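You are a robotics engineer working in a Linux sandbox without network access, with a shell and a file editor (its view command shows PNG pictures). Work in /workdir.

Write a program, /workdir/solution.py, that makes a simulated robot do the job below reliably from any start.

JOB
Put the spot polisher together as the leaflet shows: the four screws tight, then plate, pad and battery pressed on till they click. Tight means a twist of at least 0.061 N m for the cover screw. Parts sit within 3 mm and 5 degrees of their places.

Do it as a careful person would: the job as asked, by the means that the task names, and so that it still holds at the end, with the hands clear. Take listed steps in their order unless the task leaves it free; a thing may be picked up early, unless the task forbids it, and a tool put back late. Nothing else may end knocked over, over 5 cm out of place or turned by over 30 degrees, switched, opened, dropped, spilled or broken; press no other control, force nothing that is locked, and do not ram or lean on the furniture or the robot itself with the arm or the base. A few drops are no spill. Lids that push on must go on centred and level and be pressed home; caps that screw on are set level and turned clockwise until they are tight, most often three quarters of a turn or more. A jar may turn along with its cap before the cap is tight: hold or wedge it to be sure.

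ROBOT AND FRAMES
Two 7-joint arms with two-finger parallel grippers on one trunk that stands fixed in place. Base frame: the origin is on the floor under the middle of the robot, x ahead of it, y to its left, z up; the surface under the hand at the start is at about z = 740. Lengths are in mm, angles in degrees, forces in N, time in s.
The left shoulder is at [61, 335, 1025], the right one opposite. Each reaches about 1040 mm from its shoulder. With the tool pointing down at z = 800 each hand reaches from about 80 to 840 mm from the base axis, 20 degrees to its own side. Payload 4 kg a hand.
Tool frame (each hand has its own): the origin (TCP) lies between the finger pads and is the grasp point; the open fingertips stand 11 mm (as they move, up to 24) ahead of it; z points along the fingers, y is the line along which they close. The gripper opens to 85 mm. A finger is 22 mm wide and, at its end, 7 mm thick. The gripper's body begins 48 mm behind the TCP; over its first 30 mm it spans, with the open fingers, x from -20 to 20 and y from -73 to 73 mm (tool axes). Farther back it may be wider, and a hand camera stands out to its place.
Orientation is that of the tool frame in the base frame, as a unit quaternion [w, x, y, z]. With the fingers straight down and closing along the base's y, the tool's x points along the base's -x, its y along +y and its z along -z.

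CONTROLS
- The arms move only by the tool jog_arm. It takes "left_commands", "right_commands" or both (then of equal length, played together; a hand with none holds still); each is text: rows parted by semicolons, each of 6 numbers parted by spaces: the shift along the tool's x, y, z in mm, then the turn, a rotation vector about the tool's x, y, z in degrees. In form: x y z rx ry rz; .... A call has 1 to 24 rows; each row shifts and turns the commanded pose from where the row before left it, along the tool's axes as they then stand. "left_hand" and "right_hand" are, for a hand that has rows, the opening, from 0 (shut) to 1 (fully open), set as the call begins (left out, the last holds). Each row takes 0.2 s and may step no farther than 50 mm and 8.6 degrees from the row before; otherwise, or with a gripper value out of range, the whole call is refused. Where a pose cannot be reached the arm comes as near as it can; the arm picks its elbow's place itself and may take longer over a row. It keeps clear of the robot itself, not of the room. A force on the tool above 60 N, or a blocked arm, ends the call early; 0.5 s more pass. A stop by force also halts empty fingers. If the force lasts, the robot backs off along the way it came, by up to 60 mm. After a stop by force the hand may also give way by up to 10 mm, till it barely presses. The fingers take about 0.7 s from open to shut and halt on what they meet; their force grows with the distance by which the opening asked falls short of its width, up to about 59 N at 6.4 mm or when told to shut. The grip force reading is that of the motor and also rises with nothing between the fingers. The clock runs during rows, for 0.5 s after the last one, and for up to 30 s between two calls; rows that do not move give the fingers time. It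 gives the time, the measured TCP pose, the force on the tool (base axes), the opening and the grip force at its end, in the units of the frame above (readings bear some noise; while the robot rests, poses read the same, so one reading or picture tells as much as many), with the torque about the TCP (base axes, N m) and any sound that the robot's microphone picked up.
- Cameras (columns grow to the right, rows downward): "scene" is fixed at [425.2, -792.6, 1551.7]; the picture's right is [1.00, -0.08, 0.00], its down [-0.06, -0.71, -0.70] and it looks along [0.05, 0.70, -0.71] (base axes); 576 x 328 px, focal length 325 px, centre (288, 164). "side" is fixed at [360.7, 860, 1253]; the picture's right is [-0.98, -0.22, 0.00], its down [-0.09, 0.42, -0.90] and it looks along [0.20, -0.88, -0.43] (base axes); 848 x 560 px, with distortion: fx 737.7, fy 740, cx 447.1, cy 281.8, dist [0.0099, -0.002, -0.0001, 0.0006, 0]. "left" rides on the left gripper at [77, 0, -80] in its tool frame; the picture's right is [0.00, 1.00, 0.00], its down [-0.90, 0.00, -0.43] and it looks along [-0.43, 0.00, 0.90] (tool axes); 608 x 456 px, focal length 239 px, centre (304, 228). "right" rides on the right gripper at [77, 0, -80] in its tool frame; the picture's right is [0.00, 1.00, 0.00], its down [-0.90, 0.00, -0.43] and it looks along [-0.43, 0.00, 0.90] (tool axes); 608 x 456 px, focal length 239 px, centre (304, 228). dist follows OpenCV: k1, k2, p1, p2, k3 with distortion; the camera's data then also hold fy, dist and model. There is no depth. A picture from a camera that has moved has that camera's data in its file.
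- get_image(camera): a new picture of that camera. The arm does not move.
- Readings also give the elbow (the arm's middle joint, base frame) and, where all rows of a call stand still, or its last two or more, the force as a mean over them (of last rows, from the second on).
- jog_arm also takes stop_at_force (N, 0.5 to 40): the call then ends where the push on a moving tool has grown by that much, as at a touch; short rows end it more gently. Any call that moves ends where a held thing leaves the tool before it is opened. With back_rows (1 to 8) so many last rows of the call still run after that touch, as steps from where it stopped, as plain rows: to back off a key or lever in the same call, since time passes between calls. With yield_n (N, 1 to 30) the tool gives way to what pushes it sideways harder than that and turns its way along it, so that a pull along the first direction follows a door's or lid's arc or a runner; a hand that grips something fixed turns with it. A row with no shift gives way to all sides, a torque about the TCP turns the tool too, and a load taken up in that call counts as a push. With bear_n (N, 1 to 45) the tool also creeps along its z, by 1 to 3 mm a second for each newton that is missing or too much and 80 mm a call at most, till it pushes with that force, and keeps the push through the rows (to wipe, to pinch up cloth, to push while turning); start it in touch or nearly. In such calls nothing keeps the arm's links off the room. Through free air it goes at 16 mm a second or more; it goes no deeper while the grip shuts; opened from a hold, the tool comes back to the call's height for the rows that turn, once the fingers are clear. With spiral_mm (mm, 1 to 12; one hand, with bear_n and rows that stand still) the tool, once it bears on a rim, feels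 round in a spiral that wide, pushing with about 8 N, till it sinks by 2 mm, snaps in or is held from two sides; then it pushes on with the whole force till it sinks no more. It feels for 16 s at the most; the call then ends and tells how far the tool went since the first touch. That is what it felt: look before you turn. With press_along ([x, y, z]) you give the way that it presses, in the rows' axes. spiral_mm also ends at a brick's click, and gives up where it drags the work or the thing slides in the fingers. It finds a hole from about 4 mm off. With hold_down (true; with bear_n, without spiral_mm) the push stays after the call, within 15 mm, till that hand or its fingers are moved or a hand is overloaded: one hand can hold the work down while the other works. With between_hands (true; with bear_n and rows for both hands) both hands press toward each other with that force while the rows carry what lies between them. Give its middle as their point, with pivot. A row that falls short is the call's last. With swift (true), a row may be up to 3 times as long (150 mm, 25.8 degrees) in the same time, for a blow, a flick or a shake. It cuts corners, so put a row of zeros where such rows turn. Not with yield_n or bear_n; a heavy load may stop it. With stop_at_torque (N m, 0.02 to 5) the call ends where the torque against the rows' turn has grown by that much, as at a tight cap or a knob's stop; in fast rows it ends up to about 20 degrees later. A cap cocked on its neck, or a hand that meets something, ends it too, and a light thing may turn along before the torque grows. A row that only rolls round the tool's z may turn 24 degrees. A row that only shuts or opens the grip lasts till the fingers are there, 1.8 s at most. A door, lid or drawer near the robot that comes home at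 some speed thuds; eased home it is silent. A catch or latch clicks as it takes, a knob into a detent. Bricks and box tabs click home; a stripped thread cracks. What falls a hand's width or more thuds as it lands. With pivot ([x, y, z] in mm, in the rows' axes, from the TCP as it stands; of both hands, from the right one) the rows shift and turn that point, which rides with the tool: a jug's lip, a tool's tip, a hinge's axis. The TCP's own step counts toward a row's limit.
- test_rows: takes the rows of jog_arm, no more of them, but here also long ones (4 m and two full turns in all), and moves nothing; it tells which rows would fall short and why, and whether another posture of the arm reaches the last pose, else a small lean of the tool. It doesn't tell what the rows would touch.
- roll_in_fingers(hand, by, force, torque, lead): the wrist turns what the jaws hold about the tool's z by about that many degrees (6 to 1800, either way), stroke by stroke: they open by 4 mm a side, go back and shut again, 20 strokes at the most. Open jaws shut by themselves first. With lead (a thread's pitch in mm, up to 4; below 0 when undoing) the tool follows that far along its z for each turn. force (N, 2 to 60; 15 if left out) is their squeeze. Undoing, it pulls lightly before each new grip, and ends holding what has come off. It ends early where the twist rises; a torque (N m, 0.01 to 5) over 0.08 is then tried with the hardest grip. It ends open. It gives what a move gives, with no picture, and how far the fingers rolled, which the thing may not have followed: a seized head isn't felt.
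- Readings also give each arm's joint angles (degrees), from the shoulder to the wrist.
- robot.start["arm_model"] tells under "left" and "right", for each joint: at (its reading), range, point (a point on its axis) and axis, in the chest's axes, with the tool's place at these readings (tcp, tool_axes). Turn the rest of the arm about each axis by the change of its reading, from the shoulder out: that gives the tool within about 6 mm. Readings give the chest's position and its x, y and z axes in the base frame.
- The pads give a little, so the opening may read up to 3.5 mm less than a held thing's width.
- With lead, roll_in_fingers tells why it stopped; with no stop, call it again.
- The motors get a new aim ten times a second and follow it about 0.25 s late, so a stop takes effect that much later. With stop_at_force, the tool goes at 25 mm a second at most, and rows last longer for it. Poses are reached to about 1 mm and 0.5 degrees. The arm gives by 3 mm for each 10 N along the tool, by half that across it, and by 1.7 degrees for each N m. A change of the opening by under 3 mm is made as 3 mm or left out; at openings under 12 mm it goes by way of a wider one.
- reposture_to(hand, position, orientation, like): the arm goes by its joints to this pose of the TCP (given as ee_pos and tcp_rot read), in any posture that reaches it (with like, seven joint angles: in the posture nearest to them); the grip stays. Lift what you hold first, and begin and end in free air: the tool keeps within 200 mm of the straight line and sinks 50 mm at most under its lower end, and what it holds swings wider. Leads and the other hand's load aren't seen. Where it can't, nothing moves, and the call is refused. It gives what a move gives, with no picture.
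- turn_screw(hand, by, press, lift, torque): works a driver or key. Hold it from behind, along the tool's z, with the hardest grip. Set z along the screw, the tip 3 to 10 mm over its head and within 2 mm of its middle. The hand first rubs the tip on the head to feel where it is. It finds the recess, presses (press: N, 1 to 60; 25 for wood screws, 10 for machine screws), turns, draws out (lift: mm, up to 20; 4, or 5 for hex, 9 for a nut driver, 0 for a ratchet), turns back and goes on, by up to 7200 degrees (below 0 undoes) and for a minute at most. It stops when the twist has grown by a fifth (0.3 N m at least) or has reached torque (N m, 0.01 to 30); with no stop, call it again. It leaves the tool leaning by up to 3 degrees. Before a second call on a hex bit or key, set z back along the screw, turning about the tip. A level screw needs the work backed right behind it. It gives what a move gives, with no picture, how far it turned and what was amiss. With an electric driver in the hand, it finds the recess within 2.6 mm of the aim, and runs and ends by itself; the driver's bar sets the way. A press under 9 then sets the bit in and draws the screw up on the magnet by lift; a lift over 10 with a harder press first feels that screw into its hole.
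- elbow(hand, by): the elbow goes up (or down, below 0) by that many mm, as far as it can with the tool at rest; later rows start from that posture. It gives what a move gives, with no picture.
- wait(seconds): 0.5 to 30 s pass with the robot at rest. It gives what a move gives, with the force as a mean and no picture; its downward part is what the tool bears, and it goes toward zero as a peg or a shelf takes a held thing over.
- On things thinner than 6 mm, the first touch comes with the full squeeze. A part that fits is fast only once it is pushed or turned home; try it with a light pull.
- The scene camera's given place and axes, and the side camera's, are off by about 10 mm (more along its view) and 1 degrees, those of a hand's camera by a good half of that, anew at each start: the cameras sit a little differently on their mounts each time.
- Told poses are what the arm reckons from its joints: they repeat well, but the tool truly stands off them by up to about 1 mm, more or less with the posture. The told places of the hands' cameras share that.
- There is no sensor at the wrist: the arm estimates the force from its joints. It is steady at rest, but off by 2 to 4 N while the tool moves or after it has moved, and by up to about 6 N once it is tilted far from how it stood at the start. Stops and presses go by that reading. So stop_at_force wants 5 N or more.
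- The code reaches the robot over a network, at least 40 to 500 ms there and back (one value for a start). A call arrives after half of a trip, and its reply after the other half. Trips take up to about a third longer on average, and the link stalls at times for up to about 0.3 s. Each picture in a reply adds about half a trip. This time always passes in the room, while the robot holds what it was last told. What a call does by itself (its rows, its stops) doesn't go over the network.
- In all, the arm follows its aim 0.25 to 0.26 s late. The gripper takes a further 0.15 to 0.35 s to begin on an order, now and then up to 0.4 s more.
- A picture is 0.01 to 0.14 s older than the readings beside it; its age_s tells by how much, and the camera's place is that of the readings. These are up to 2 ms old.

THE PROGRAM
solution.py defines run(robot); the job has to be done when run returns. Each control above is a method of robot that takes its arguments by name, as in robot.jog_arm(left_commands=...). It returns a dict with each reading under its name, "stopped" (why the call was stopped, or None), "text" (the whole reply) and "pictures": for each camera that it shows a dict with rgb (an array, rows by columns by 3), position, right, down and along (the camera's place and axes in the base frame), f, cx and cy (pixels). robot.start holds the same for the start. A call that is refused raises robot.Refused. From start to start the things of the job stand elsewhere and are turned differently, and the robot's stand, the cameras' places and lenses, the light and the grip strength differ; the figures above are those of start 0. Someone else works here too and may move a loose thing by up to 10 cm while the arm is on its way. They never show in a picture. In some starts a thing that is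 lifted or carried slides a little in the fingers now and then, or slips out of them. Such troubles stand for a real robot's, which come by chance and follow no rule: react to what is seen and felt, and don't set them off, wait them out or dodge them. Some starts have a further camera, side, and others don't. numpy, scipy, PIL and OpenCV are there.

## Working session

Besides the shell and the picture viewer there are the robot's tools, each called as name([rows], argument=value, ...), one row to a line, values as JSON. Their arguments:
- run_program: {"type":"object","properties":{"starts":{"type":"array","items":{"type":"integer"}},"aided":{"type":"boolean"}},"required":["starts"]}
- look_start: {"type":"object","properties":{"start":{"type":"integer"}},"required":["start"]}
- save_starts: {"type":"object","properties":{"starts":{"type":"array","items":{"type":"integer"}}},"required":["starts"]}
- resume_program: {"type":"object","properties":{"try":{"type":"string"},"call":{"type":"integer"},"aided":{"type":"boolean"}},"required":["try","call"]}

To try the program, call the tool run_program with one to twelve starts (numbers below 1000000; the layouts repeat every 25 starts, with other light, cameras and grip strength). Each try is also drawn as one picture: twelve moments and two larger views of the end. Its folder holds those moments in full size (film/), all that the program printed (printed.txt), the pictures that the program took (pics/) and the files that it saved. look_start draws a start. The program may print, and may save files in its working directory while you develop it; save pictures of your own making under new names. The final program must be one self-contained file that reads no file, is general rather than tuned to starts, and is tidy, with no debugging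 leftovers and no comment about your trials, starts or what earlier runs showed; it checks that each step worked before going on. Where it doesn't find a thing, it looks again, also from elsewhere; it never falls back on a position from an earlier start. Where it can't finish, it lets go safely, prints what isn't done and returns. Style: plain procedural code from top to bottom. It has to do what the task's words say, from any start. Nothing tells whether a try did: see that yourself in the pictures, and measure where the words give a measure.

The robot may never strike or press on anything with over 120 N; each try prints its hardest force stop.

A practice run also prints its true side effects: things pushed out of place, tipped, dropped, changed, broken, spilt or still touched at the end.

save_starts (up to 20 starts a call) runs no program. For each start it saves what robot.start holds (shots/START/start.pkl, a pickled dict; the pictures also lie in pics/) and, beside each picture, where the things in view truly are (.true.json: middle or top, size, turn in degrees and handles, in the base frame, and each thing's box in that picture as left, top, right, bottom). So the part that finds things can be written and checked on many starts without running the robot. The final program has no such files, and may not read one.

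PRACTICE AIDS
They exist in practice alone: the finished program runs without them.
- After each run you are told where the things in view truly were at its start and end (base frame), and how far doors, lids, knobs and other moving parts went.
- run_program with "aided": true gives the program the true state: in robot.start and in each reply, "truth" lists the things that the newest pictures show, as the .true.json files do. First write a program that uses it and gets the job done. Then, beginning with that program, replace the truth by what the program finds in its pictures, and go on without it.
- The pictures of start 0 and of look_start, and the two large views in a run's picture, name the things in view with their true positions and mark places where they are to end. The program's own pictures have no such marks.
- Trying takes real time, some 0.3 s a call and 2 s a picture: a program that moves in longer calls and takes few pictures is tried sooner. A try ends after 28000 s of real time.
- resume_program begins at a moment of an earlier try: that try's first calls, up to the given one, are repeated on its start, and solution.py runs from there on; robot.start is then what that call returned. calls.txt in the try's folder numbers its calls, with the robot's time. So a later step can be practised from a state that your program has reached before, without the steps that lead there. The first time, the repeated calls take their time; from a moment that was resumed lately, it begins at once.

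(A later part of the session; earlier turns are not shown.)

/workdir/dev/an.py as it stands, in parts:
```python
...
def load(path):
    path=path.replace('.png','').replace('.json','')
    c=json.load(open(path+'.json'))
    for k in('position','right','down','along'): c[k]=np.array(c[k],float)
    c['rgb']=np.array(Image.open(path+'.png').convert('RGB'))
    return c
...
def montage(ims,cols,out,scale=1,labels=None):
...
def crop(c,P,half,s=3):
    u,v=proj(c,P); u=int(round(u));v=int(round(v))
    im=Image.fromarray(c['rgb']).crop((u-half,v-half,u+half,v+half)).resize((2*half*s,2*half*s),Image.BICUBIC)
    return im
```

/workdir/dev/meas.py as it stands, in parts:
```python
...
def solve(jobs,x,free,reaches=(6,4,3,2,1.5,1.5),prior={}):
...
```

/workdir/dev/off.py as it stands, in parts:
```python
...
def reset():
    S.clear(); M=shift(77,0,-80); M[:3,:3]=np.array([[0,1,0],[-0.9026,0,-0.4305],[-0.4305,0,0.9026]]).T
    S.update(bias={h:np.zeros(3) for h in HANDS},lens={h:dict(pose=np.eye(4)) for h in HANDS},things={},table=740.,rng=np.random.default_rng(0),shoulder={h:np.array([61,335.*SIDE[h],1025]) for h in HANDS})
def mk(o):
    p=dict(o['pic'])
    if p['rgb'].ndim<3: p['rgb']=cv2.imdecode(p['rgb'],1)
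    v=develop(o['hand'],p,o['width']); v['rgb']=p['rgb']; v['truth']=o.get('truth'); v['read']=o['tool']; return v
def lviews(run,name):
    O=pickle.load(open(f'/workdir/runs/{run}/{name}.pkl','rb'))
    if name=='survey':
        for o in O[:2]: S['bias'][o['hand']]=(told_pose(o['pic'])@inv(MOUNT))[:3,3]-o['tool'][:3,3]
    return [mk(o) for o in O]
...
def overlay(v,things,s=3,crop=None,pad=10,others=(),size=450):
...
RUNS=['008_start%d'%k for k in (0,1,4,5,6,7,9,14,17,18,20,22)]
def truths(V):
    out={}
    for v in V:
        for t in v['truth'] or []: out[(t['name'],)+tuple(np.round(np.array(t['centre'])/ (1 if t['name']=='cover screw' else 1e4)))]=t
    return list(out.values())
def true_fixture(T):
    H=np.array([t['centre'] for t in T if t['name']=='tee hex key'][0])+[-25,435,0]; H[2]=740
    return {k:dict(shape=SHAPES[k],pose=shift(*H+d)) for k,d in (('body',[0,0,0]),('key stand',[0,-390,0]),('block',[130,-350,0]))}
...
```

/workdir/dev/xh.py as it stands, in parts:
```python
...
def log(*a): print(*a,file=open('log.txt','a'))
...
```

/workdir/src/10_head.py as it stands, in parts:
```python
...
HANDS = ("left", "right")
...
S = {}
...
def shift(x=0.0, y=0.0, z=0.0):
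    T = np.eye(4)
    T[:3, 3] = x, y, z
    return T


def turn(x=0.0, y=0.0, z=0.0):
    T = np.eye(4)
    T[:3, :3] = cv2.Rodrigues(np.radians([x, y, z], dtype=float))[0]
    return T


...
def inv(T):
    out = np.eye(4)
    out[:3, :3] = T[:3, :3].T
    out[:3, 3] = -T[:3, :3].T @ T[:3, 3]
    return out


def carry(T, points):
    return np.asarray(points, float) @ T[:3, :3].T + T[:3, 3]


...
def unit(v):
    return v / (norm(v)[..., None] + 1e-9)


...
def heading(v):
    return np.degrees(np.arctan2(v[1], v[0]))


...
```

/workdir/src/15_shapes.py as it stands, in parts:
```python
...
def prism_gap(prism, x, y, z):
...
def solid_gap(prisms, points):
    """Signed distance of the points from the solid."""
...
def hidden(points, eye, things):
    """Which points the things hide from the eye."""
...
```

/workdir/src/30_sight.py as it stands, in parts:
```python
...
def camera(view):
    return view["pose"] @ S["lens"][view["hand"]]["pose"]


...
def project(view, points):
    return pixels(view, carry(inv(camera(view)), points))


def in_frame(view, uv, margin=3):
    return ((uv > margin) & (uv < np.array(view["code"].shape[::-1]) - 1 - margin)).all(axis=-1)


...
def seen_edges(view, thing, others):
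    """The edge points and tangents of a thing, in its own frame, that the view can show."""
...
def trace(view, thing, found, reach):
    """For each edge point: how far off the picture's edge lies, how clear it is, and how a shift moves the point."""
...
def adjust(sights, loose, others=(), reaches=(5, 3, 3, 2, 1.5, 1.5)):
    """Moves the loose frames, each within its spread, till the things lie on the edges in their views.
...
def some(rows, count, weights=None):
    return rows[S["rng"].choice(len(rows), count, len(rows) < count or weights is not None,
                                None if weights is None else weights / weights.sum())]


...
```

```bash
cd /workdir && cat > dev/dims.py <<'E'
exec(open('/workdir/dev/off.py').read())
import collections
fit=pickle.load(open('tmp/fit.pkl','rb')); only=sys.argv[1].split(',') if len(sys.argv)>1 else None
acc=collections.defaultdict(list); col=collections.defaultdict(list)
def gather(k,v,x,others,reach=2.5):
    f=seen_edges(v,x,others)
    if len(f)<6: return
    off,clear,pull=trace(v,x,f,reach); pl=pull@x['pose'][:3,:3]
    pr=x['shape']['prisms']
    gid=np.full(len(f),-1)
    for i,p in enumerate(pr):
        side=prism_gap(dict(p,hole=True,low=0),*f[:,:3].T)
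        on=(abs(side)<.15)&(f[:,2]>p['low']-.1)&(f[:,2]<p['high']+.1)&((abs(f[:,5])>.5)|(abs(f[:,2]-p['low'])<.1)|(abs(f[:,2]-p['high'])<.1))
        gid[on]=i
    for j in np.flatnonzero(gid>=0):
        p=pr[gid[j]]; q=dict(p,hole=True,low=0)
        n=unit(np.array([prism_gap(q,f[j,0]+.1,f[j,1],0)-prism_gap(q,f[j,0]-.1,f[j,1],0),prism_gap(q,f[j,0],f[j,1]+.1,0)-prism_gap(q,f[j,0],f[j,1]-.1,0),0]))
        rnd=p['corner']==p['half'][0]
        z='side' if abs(f[j,5])>.5 else '%.1f'%f[j,2]
        acc[k,gid[j],z,tuple(p['half']),rnd].append((off[j],clear[j],pl[j]@n*(rnd or n[0]>.7),pl[j]@n*(not rnd and n[0]<-.7),pl[j]@n*(not rnd and n[1]>.7),pl[j]@n*(not rnd and n[1]<-.7),pl[j,2]))
def colours(k,v,x,others):
    sh=x['shape']; i=some(np.arange(len(sh['skin'])),600); P=carry(x['pose'],sh['skin'][i]); eye=camera(v)[:3,3]
    d=unit(carry(inv(x['pose']),eye)-sh['skin'][i]); fac=solid_gap(sh['prisms'],sh['skin'][i]+.5*d)/.5
    ok=in_frame(v,project(v,P))&(S['rng'].random(len(i))<np.maximum(fac,0)**2)
    if not ok.any(): return
    i,P=i[ok],P[ok]; ok=~hidden(P,eye,[x,v['gripper']]+others); i,P=i[ok],P[ok]
    u=np.int32(project(v,P)+.5); c=np.log(v['image'][u[:,1],u[:,0]]/160+.04)
    for p,cc in zip(sh['paints'][i],c): col[k,list(PAINTS)[p]].append((cc[0]-cc[1],cc[2]-cc[1],cc.mean()))
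for run in RUNS:
    reset(); V=lviews(run,'survey'); T=truths(V); F=true_fixture(T); th=list(F.values())
    if os.path.exists(f'runs/{run}/close.pkl'): V+=[mk(o) for o in pickle.load(open(f'runs/{run}/close.pkl','rb')) if isinstance(o['truth'],list)]
    for h in HANDS: S['lens'][h]['pose']=fit[run]['lens'][h]
    for v,p in zip(V,fit[run]['views']): v['pose']=p
    parts=[(k,dict(shape=SHAPES[k],pose=P),up) for k,P,up in fit[run]['parts']]
    al=th+[x for k,x,u in parts]
    for k,x,up in parts:
        if only is None or k in only:
            if up: x['pose']=shift(*x['pose'][:2,3],740)@turn(z=heading(x['pose'][:3,0]))
            adjust([(v,x) for v in V],[(x,[2,2,.01 if up else 2,.01 if up else 3,.01 if up else 3,4])],al,(3,2,1.5))
    for v in V:
        for k,x in list(F.items())+[(k,x) for k,x,u in parts]+[('grip',v['gripper'])]:
            if only is None or k in only:
                o=[t for t in al if t is not x]; gather(k,v,x,o); colours(k,v,x,o)
for key in sorted(acc,key=str):
    a=np.array(acc[key]); 
    if len(a)<60: continue
    A,b,w0=a[:,2:],a[:,0],a[:,1]**2; s=np.zeros(5)
    for _ in range(12):
        w=w0/(1+((b-A@s)/.4)**2); H=(A.T*w)@A+np.eye(5)*.02; s=np.linalg.solve(H,(A.T*w)@b)
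    good=np.mean((abs(b-A@s)<.5)&(a[:,1]>.35))
    print(key[0],key[1],key[2],[float(q) for q in key[3]],'n',len(a),'ok %.2f'%good,('dr %.2f'%s[0]) if key[4] else '+x-x+y-y %s'%s[:4],'dz %.2f'%s[4])
if len(sys.argv)<3:
  for key in sorted(col):
    c=np.array(col[key]); print(key,len(c),*[np.percentile(c[:,j],[10,50,90]) for j in range(3)])
E
time python3 dev/dims.py
```

```text
battery 0 0.0 [9.0, 13.0] n 466 ok 0.31 +x-x+y-y [-2.53 -5.12 -2.38 -0.28] dz -2.95
battery 0 side [9.0, 13.0] n 162 ok 0.35 +x-x+y-y [ 0.67 -0.04 -0.25  0.84] dz -0.00
battery 1 17.0 [26.0, 34.0] n 3970 ok 0.30 +x-x+y-y [-0.61 -1.54  0.05 -0.77] dz -1.60
battery 1 side [26.0, 34.0] n 805 ok 0.44 +x-x+y-y [ 0.14  0.07 -0.15  0.08] dz -0.00
battery 2 27.0 [26.0, 34.0] n 7276 ok 0.48 +x-x+y-y [-0.27 -0.64 -0.19 -0.12] dz 0.17
battery 2 59.0 [26.0, 34.0] n 6572 ok 0.33 +x-x+y-y [-0.51 -0.34 -0.28 -0.42] dz -1.55
battery 2 side [26.0, 34.0] n 2306 ok 0.40 +x-x+y-y [0.06 0.14 0.19 0.09] dz 0.00
block 0 0.0 [36.0, 85.0] n 7337 ok 0.82 +x-x+y-y [-0.09 -0.16 -0.26 -0.04] dz 0.17
block 0 22.0 [36.0, 85.0] n 20927 ok 0.89 +x-x+y-y [ 0.04  0.04 -0.    0.06] dz -0.12
block 0 side [36.0, 85.0] n 1818 ok 0.76 +x-x+y-y [-0.78 -0.86 -0.98 -1.07] dz -0.00
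block 1 22.0 [4.4, 4.4] n 1523 ok 0.87 dr -0.26 dz 0.09
block 1 3.0 [4.4, 4.4] n 109 ok 0.17 dr 0.67 dz -1.96
block 2 22.0 [9.6, 13.6] n 4130 ok 0.91 +x-x+y-y [ 0.    0.06 -0.06  0.12] dz 0.05
block 2 3.0 [9.6, 13.6] n 1597 ok 0.51 +x-x+y-y [0.79 0.51 0.48 1.57] dz -1.13
blue bearing 0 0.0 [11.0, 11.0] n 1393 ok 0.69 dr -0.24 dz 0.39
blue bearing 0 14.0 [11.0, 11.0] n 2417 ok 0.59 dr -0.33 dz -0.64
blue bearing 0 side [11.0, 11.0] n 1300 ok 0.56 dr -0.41 dz -0.00
blue bearing 1 14.0 [9.5, 9.5] n 2059 ok 0.46 dr 0.24 dz -0.05
blue bearing 1 side [9.5, 9.5] n 142 ok 0.52 dr -0.06 dz 0.00
blue bearing 2 14.0 [6.8, 6.8] n 1485 ok 0.50 dr -1.49 dz 0.03
blue bearing 2 side [6.8, 6.8] n 142 ok 0.55 dr -1.57 dz 0.00
blue bearing 3 0.0 [5.3, 5.3] n 233 ok 0.39 dr 1.27 dz -1.83
blue bearing 3 14.0 [5.3, 5.3] n 1134 ok 0.61 dr -0.30 dz -0.63
body 0 0.0 [50.0, 162.0] n 7208 ok 0.76 +x-x+y-y [ 0.19 -0.2  -0.28 -1.18] dz 1.75
body 0 5.0 [50.0, 162.0] n 10203 ok 0.75 +x-x+y-y [ 0.46  0.09  0.62 -0.09] dz -1.23
body 0 side [50.0, 162.0] n 216 ok 0.77 +x-x+y-y [-0.95 -1.24 -1.26 -1.83] dz -0.00
body 10 63.0 [2.7, 2.7] n 358 ok 0.86 dr -0.18 dz -0.07
body 11 63.0 [2.7, 2.7] n 399 ok 0.87 dr -0.25 dz -0.14
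body 12 63.0 [2.7, 2.7] n 347 ok 0.88 dr -0.27 dz -0.09
body 3 5.0 [31.0, 35.0] n 1877 ok 0.62 +x-x+y-y [ 0.06  0.13 -0.17  0.16] dz 3.88
body 3 56.0 [31.0, 35.0] n 3497 ok 0.83 +x-x+y-y [-0.14  0.04  0.04 -0.07] dz -0.01
body 3 side [31.0, 35.0] n 1478 ok 0.72 +x-x+y-y [0.11 0.13 0.   0.19] dz -0.00
body 4 39.0 [9.3, 13.3] n 433 ok 0.44 +x-x+y-y [ 1.38 -0.08  0.8   0.17] dz -2.20
body 4 56.0 [9.3, 13.3] n 1202 ok 0.92 +x-x+y-y [-0.03  0.01  0.   -0.08] dz -0.05
body 5 5.0 [37.8, 37.8] n 1562 ok 0.80 +x-x+y-y [0.34 0.32 0.27 0.19] dz 3.76
body 5 66.0 [37.8, 37.8] n 3287 ok 0.75 +x-x+y-y [0.05 0.25 0.09 0.25] dz -0.20
body 5 side [37.8, 37.8] n 1370 ok 0.75 +x-x+y-y [0.31 0.19 0.22 0.21] dz -0.00
body 6 63.0 [34.1, 34.1] n 1640 ok 0.53 +x-x+y-y [0.79 0.32 0.77 0.68] dz -0.71
body 6 66.0 [34.1, 34.1] n 2960 ok 0.52 +x-x+y-y [0.35 0.42 0.38 0.38] dz -0.45
body 7 54.0 [24.0, 24.0] n 861 ok 0.16 dr 0.66 dz -0.02
body 7 63.0 [24.0, 24.0] n 1729 ok 0.76 dr 0.01 dz -0.33
body 8 42.0 [10.0, 10.0] n 322 ok 0.43 dr 0.73 dz -0.66
body 8 54.0 [10.0, 10.0] n 732 ok 0.43 dr -0.49 dz -4.55
body 9 63.0 [2.7, 2.7] n 341 ok 0.88 dr -0.22 dz -0.04
counterweight 0 0.0 [20.0, 20.0] n 821 ok 0.77 dr -0.18 dz 0.38
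counterweight 0 12.0 [20.0, 20.0] n 1483 ok 0.70 dr -0.14 dz -0.53
counterweight 0 side [20.0, 20.0] n 414 ok 0.67 dr -0.42 dz 0.00
counterweight 1 0.0 [16.0, 24.0] n 293 ok 0.58 +x-x+y-y [0.06 0.   0.   0.  ] dz 0.30
counterweight 1 12.0 [16.0, 24.0] n 751 ok 0.66 +x-x+y-y [-0.24  0.    0.    0.  ] dz -0.51
counterweight 2 0.0 [11.0, 11.0] n 826 ok 0.76 dr -0.36 dz 0.36
counterweight 2 12.0 [11.0, 11.0] n 1695 ok 0.72 dr -0.28 dz -0.42
counterweight 2 side [11.0, 11.0] n 796 ok 0.68 dr -0.38 dz -0.00
counterweight 3 0.0 [5.3, 5.3] n 256 ok 0.25 dr 2.54 dz -4.01
counterweight 3 12.0 [5.3, 5.3] n 1063 ok 0.67 dr 0.12 dz -0.55
cover 0 0.0 [33.5, 33.5] n 4269 ok 0.57 +x-x+y-y [-0.86 -0.59 -0.6  -0.88] dz -0.86
cover 0 6.0 [33.5, 33.5] n 8585 ok 0.67 +x-x+y-y [-0.06 -0.02 -0.05 -0.02] dz -0.07
cover 0 side [33.5, 33.5] n 653 ok 0.55 +x-x+y-y [-1.08 -1.2  -0.62 -0.81] dz -0.00
cover 1 9.0 [22.7, 22.7] n 3879 ok 0.34 dr 0.86 dz 0.62
cover 1 side [22.7, 22.7] n 387 ok 0.52 dr 0.74 dz -0.00
cover 2 22.0 [15.6, 15.6] n 3102 ok 0.45 dr -0.22 dz -0.96
cover 2 side [15.6, 15.6] n 1043 ok 0.42 dr -0.31 dz -0.00
cover 3 15.0 [11.2, 11.2] n 1055 ok 0.42 dr 1.08 dz -0.36
cover 3 22.0 [11.2, 11.2] n 2258 ok 0.56 dr 0.42 dz -0.75
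cover 4 0.0 [5.8, 5.8] n 182 ok 0.38 dr 1.02 dz -2.73
cover 4 15.0 [5.8, 5.8] n 1021 ok 0.69 dr -0.28 dz -0.34
cover 5 0.0 [2.9, 2.9] n 279 ok 0.39 dr 0.43 dz -0.79
cover 5 6.0 [2.9, 2.9] n 1030 ok 0.79 dr -0.41 dz 0.24
cover 6 0.0 [2.9, 2.9] n 292 ok 0.37 dr 0.53 dz -0.93
cover 6 6.0 [2.9, 2.9] n 1076 ok 0.81 dr -0.40 dz 0.21
cover 7 0.0 [2.9, 2.9] n 283 ok 0.44 dr 0.39 dz -0.80
cover 7 6.0 [2.9, 2.9] n 1049 ok 0.81 dr -0.39 dz 0.18
cover 8 0.0 [2.9, 2.9] n 290 ok 0.41 dr 0.38 dz -0.78
cover 8 6.0 [2.9, 2.9] n 1066 ok 0.78 dr -0.39 dz 0.21
grip 11 11.0 [11.0, 3.5] n 1195 ok 0.23 +x-x+y-y [-0.48  0.   -0.59  0.18] dz 0.38
grip 11 side [11.0, 3.5] n 3212 ok 0.30 +x-x+y-y [-0.61  0.   -0.15  0.09] dz 0.00
grip 8 11.0 [11.0, 3.5] n 1305 ok 0.21 +x-x+y-y [ 0.38 -0.72  0.    0.24] dz -1.05
grip 8 side [11.0, 3.5] n 3212 ok 0.27 +x-x+y-y [ 0.25  0.    0.06 -0.09] dz -0.00
key stand 0 0.0 [48.0, 85.0] n 5693 ok 0.59 +x-x+y-y [-0.22 -0.03 -0.34 -0.63] dz 0.12
key stand 0 11.0 [48.0, 85.0] n 11093 ok 0.88 +x-x+y-y [-0.11 -0.01 -0.05 -0.  ] dz -0.05
key stand 0 side [48.0, 85.0] n 448 ok 0.75 +x-x+y-y [-0.43 -0.52 -0.88 -0.64] dz 0.00
key stand 1 40.0 [8.0, 8.0] n 955 ok 0.48 dr -0.16 dz -0.09
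key stand 1 side [8.0, 8.0] n 1460 ok 0.72 dr -0.15 dz 0.00
key stand 2 40.0 [2.3, 2.3] n 445 ok 0.68 dr 1.18 dz 0.23
key stand 2 side [2.3, 2.3] n 1108 ok 0.65 dr -0.33 dz 0.00
key stand 3 111.0 [8.0, 40.0] n 1908 ok 0.40 +x-x+y-y [-1.   -0.65 -0.71 -0.8 ] dz -2.37
key stand 3 95.0 [8.0, 40.0] n 1100 ok 0.52 +x-x+y-y [-1.19 -0.74 -1.1  -1.13] dz 0.48
key stand 3 side [8.0, 40.0] n 439 ok 0.68 +x-x+y-y [-1.14 -0.64 -0.94 -0.86] dz 0.00
key stand 4 11.0 [2.8, 2.8] n 539 ok 0.91 dr -0.29 dz 0.09
key stand 4 2.0 [2.8, 2.8] n 86 ok 0.72 dr -0.07 dz 6.95
key stand 5 11.0 [2.8, 2.8] n 604 ok 0.92 dr -0.25 dz 0.05
key stand 5 2.0 [2.8, 2.8] n 97 ok 0.41 dr 0.26 dz 0.96
key stand 6 11.0 [2.8, 2.8] n 709 ok 0.90 dr -0.27 dz -0.01
key stand 6 2.0 [2.8, 2.8] n 116 ok 0.51 dr -0.29 dz -0.08
key stand 7 11.0 [2.8, 2.8] n 802 ok 0.92 dr -0.26 dz -0.01
key stand 7 2.0 [2.8, 2.8] n 109 ok 0.41 dr 0.51 dz -1.69
pad 0 22.0 [28.0, 28.0] n 6476 ok 0.79 dr -0.16 dz -0.58
pad 0 side [28.0, 28.0] n 1501 ok 0.83 dr -0.14 dz 0.00
pad 1 0.0 [28.0, 28.0] n 3392 ok 0.68 dr -0.59 dz 3.52
pad 1 3.0 [28.0, 28.0] n 6818 ok 0.77 dr -0.29 dz 1.39
pad 1 side [28.0, 28.0] n 630 ok 0.79 dr -0.29 dz 0.00
pad 2 0.0 [4.5, 4.5] n 90 ok 0.33 dr 0.49 dz -3.52
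pad 2 22.0 [4.5, 4.5] n 1196 ok 0.78 dr -0.22 dz -0.24
plate 0 0.0 [10.0, 10.0] n 130 ok 0.58 dr 1.10 dz 1.53
plate 1 14.0 [25.0, 25.0] n 3164 ok 0.58 dr -0.47 dz -0.72
plate 1 21.0 [25.0, 25.0] n 6045 ok 0.36 dr -1.02 dz 1.13
plate 1 side [25.0, 25.0] n 782 ok 0.29 dr -0.39 dz -0.00
plate 2 21.0 [23.0, 23.0] n 3177 ok 0.73 dr -0.08 dz 1.91
plate 2 23.0 [23.0, 23.0] n 5583 ok 0.77 dr 0.09 dz 0.62
plate 2 side [23.0, 23.0] n 468 ok 0.82 dr -0.05 dz -0.00
plate 3 31.0 [4.2, 4.2] n 1266 ok 0.47 dr -1.95 dz -0.39
plate 3 side [4.2, 4.2] n 945 ok 0.30 dr -0.88 dz -0.00
red bearing 0 0.0 [9.5, 9.5] n 1180 ok 0.74 dr -0.19 dz 0.61
red bearing 0 12.0 [9.5, 9.5] n 2021 ok 0.58 dr -0.23 dz -0.38
red bearing 0 side [9.5, 9.5] n 1138 ok 0.65 dr -0.21 dz 0.00
red bearing 1 12.0 [8.4, 8.4] n 1810 ok 0.55 dr 0.71 dz -0.30
red bearing 1 side [8.4, 8.4] n 139 ok 0.63 dr 0.66 dz -0.00
red bearing 2 12.0 [5.5, 5.5] n 1182 ok 0.55 dr -1.39 dz -0.42
red bearing 2 side [5.5, 5.5] n 138 ok 0.54 dr -1.40 dz -0.00
red bearing 3 0.0 [4.3, 4.3] n 189 ok 0.38 dr 0.55 dz -0.27
red bearing 3 12.0 [4.3, 4.3] n 1116 ok 0.60 dr -0.36 dz -0.75
screw 0 0.0 [2.5, 2.5] n 3546 ok 0.63 dr -0.61 dz 0.38
screw 0 side [2.5, 2.5] n 9060 ok 0.85 dr -0.31 dz 0.00
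screw 1 18.0 [4.25, 4.25] n 4646 ok 0.54 dr -0.43 dz 0.11
screw 1 23.0 [4.25, 4.25] n 5658 ok 0.57 dr -0.74 dz -0.40
screw 1 side [4.25, 4.25] n 3574 ok 0.80 dr -0.53 dz -0.00
shroud 0 0.0 [28.0, 28.0] n 3211 ok 0.79 dr -0.41 dz 0.11
shroud 0 42.0 [28.0, 28.0] n 5519 ok 0.61 dr -0.22 dz -0.21
shroud 0 side [28.0, 28.0] n 3077 ok 0.64 dr -0.59 dz -0.00
shroud 1 0.0 [24.0, 24.0] n 1547 ok 0.63 dr -0.63 dz 1.31
shroud 1 42.0 [24.0, 24.0] n 4765 ok 0.58 dr -0.21 dz -0.27
spacer 0 0.0 [9.0, 9.0] n 1205 ok 0.57 dr -0.61 dz -0.32
spacer 0 9.0 [9.0, 9.0] n 2142 ok 0.77 dr -0.07 dz -0.11
spacer 0 side [9.0, 9.0] n 923 ok 0.67 dr -0.32 dz 0.00
spacer 1 0.0 [5.3, 5.3] n 362 ok 0.31 dr 1.28 dz -0.98
spacer 1 9.0 [5.3, 5.3] n 1221 ok 0.81 dr -0.27 dz -0.45
spindle 0 0.0 [4.0, 4.0] n 132 ok 0.50 dr -0.26 dz 0.10
spindle 0 side [4.0, 4.0] n 96 ok 0.56 dr -0.89 dz -0.00
spindle 1 16.0 [21.0, 21.0] n 4027 ok 0.56 dr 0.60 dz -0.01
spindle 1 9.0 [21.0, 21.0] n 2668 ok 0.48 dr 0.26 dz 0.74
spindle 1 side [21.0, 21.0] n 703 ok 0.67 dr 0.80 dz -0.00
spindle 2 79.0 [5.0, 5.0] n 785 ok 0.48 dr -0.91 dz 0.20
spindle 2 side [5.0, 5.0] n 3852 ok 0.61 dr -0.22 dz 0.00
('battery', 'beige') 3839 [0.03 0.05 0.09] [-0.14 -0.11 -0.02] [-0.45 -0.07  0.06]
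('battery', 'black') 95 [-0.01  0.04  0.26] [-0.02  0.03  0.2 ] [-1.81 -1.39 -0.76]
('battery', 'purple') 409 [0.06 0.25 0.31] [0.02 0.18 0.26] [-1.09 -0.81 -0.52]
('block', 'black') 744 [0.2  0.25 0.35] [-0.57 -0.36 -0.24] [-1.77 -1.12 -0.56]
('block', 'wood') 11658 [0.14 0.2  0.25] [-0.36 -0.31 -0.18] [-0.59 -0.3  -0.18]
('blue bearing', 'blue') 3758 [-0.1  -0.02  0.01] [0.08 0.2  0.4 ] [-0.6  -0.29  0.08]
('blue bearing', 'steel') 6488 [-0.05 -0.    0.01] [-0.01  0.09  0.29] [-0.78 -0.36  0.02]
('body', 'black') 3601 [-0.02  0.    0.04] [-0.01  0.03  0.07] [-1.56 -1.1  -0.56]
('body', 'purple') 2364 [0.   0.24 0.32] [0.02 0.21 0.28] [-1.21 -0.56 -0.25]
('body', 'steel') 1769 [-0.01 -0.    0.01] [0.   0.02 0.04] [-0.55 -0.2   0.28]
('counterweight', 'brass') 10418 [0.04 0.17 0.2 ] [-0.67 -0.52 -0.17] [-0.9  -0.51 -0.02]
('cover', 'steel') 7565 [-0.01 -0.    0.01] [-0.    0.02  0.03] [-0.52 -0.18  0.18]
('grip', 'black') 3329 [-0.02  0.    0.04] [-0.03  0.    0.04] [-1.76 -1.27  0.04]
('key stand', 'black') 324 [0.02 0.25 0.36] [-0.47 -0.35 -0.01] [-1.33 -0.8  -0.51]
('key stand', 'red') 798 [0.08 0.97 1.19] [-0.04  0.06  0.11] [-1.08 -0.71 -0.25]
('key stand', 'wood') 10311 [0.15 0.2  0.25] [-0.35 -0.29 -0.19] [-0.59 -0.32 -0.12]
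('pad', 'black') 204 [0.52 0.6  0.8 ] [-1.   -0.74 -0.61] [-1.78 -1.01 -0.65]
('pad', 'orange') 6016 [0.36 0.53 0.55] [-0.76 -0.7  -0.29] [-0.79 -0.48 -0.36]
('pad', 'steel') 231 [0.02 0.07 0.16] [-0.09 -0.04 -0.01] [-0.83 -0.6  -0.37]
('plate', 'black') 5744 [-0.01  0.01  0.16] [-0.57  0.01  0.04] [-1.35 -1.14 -0.64]
('plate', 'yellow') 1829 [0.08 0.14 0.2 ] [-1.02 -0.46 -0.21] [-0.81 -0.43 -0.16]
('red bearing', 'red') 3916 [0.05 0.16 0.34] [-0.02 -0.    0.02] [-0.57 -0.26  0.13]
('red bearing', 'steel') 6136 [0.   0.08 0.29] [-0.03 -0.01  0.01] [-0.79 -0.39  0.  ]
('screw', 'black') 31588 [-0.03 -0.    0.03] [-0.04  0.    0.04] [-1.67 -0.97 -0.36]
('shroud', 'purple') 4782 [0.1  0.22 0.29] [0.08 0.2  0.26] [-1.47 -0.85 -0.37]
('spacer', 'steel') 10946 [-0.    0.01  0.02] [-0.02 -0.    0.01] [-0.46 -0.05  0.17]
('spindle', 'steel') 7380 [-0.01  0.    0.02] [-0.02  0.01  0.03] [-0.99 -0.64 -0.07]
real	0m50.983s
user	0m50.723s
sys	0m0.572s
```

```bash
cd /workdir && cat > tmp/t4.py <<'E'
exec(open('/workdir/dev/off.py').read())
fit=pickle.load(open('tmp/fit.pkl','rb')); ims=[]
for run,kind,idx in (('008_start1','battery',(10,11,12)),('008_start14','battery',(10,11)),('008_start4','spindle',(10,)),('008_start4','plate',(11,12)),('008_start22','screw',(10,12))):
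    reset(); V=lviews(run,'survey'); V+=[mk(o) for o in pickle.load(open(f'runs/{run}/close.pkl','rb'))]
    for h in HANDS: S['lens'][h]['pose']=fit[run]['lens'][h]
    for v,p in zip(V,fit[run]['views']): v['pose']=p
    xs=[dict(shape=SHAPES[k],pose=P) for k,P,up in fit[run]['parts'] if k==kind]
    x=min(xs,key=tilt)
    for i in idx: ims.append(overlay(V[i],[x],9,size=360))
for f,c in (('x05_bearing_in',(244,240,364,360)),('x07_spacer_done',(234,130,374,270)),('x10_plate_over',(214,220,394,400)),('x14_pad_over',(214,220,394,400)),('x18_pack_over',(184,200,424,440))):
    ims.append(Image.open(f'runs/015_start25/{f}.png').crop(c).resize((360,360),Image.BICUBIC))
montage(ims,5,'tmp/a.png')
E
python3 tmp/t4.py
```

```text
(no output)
```

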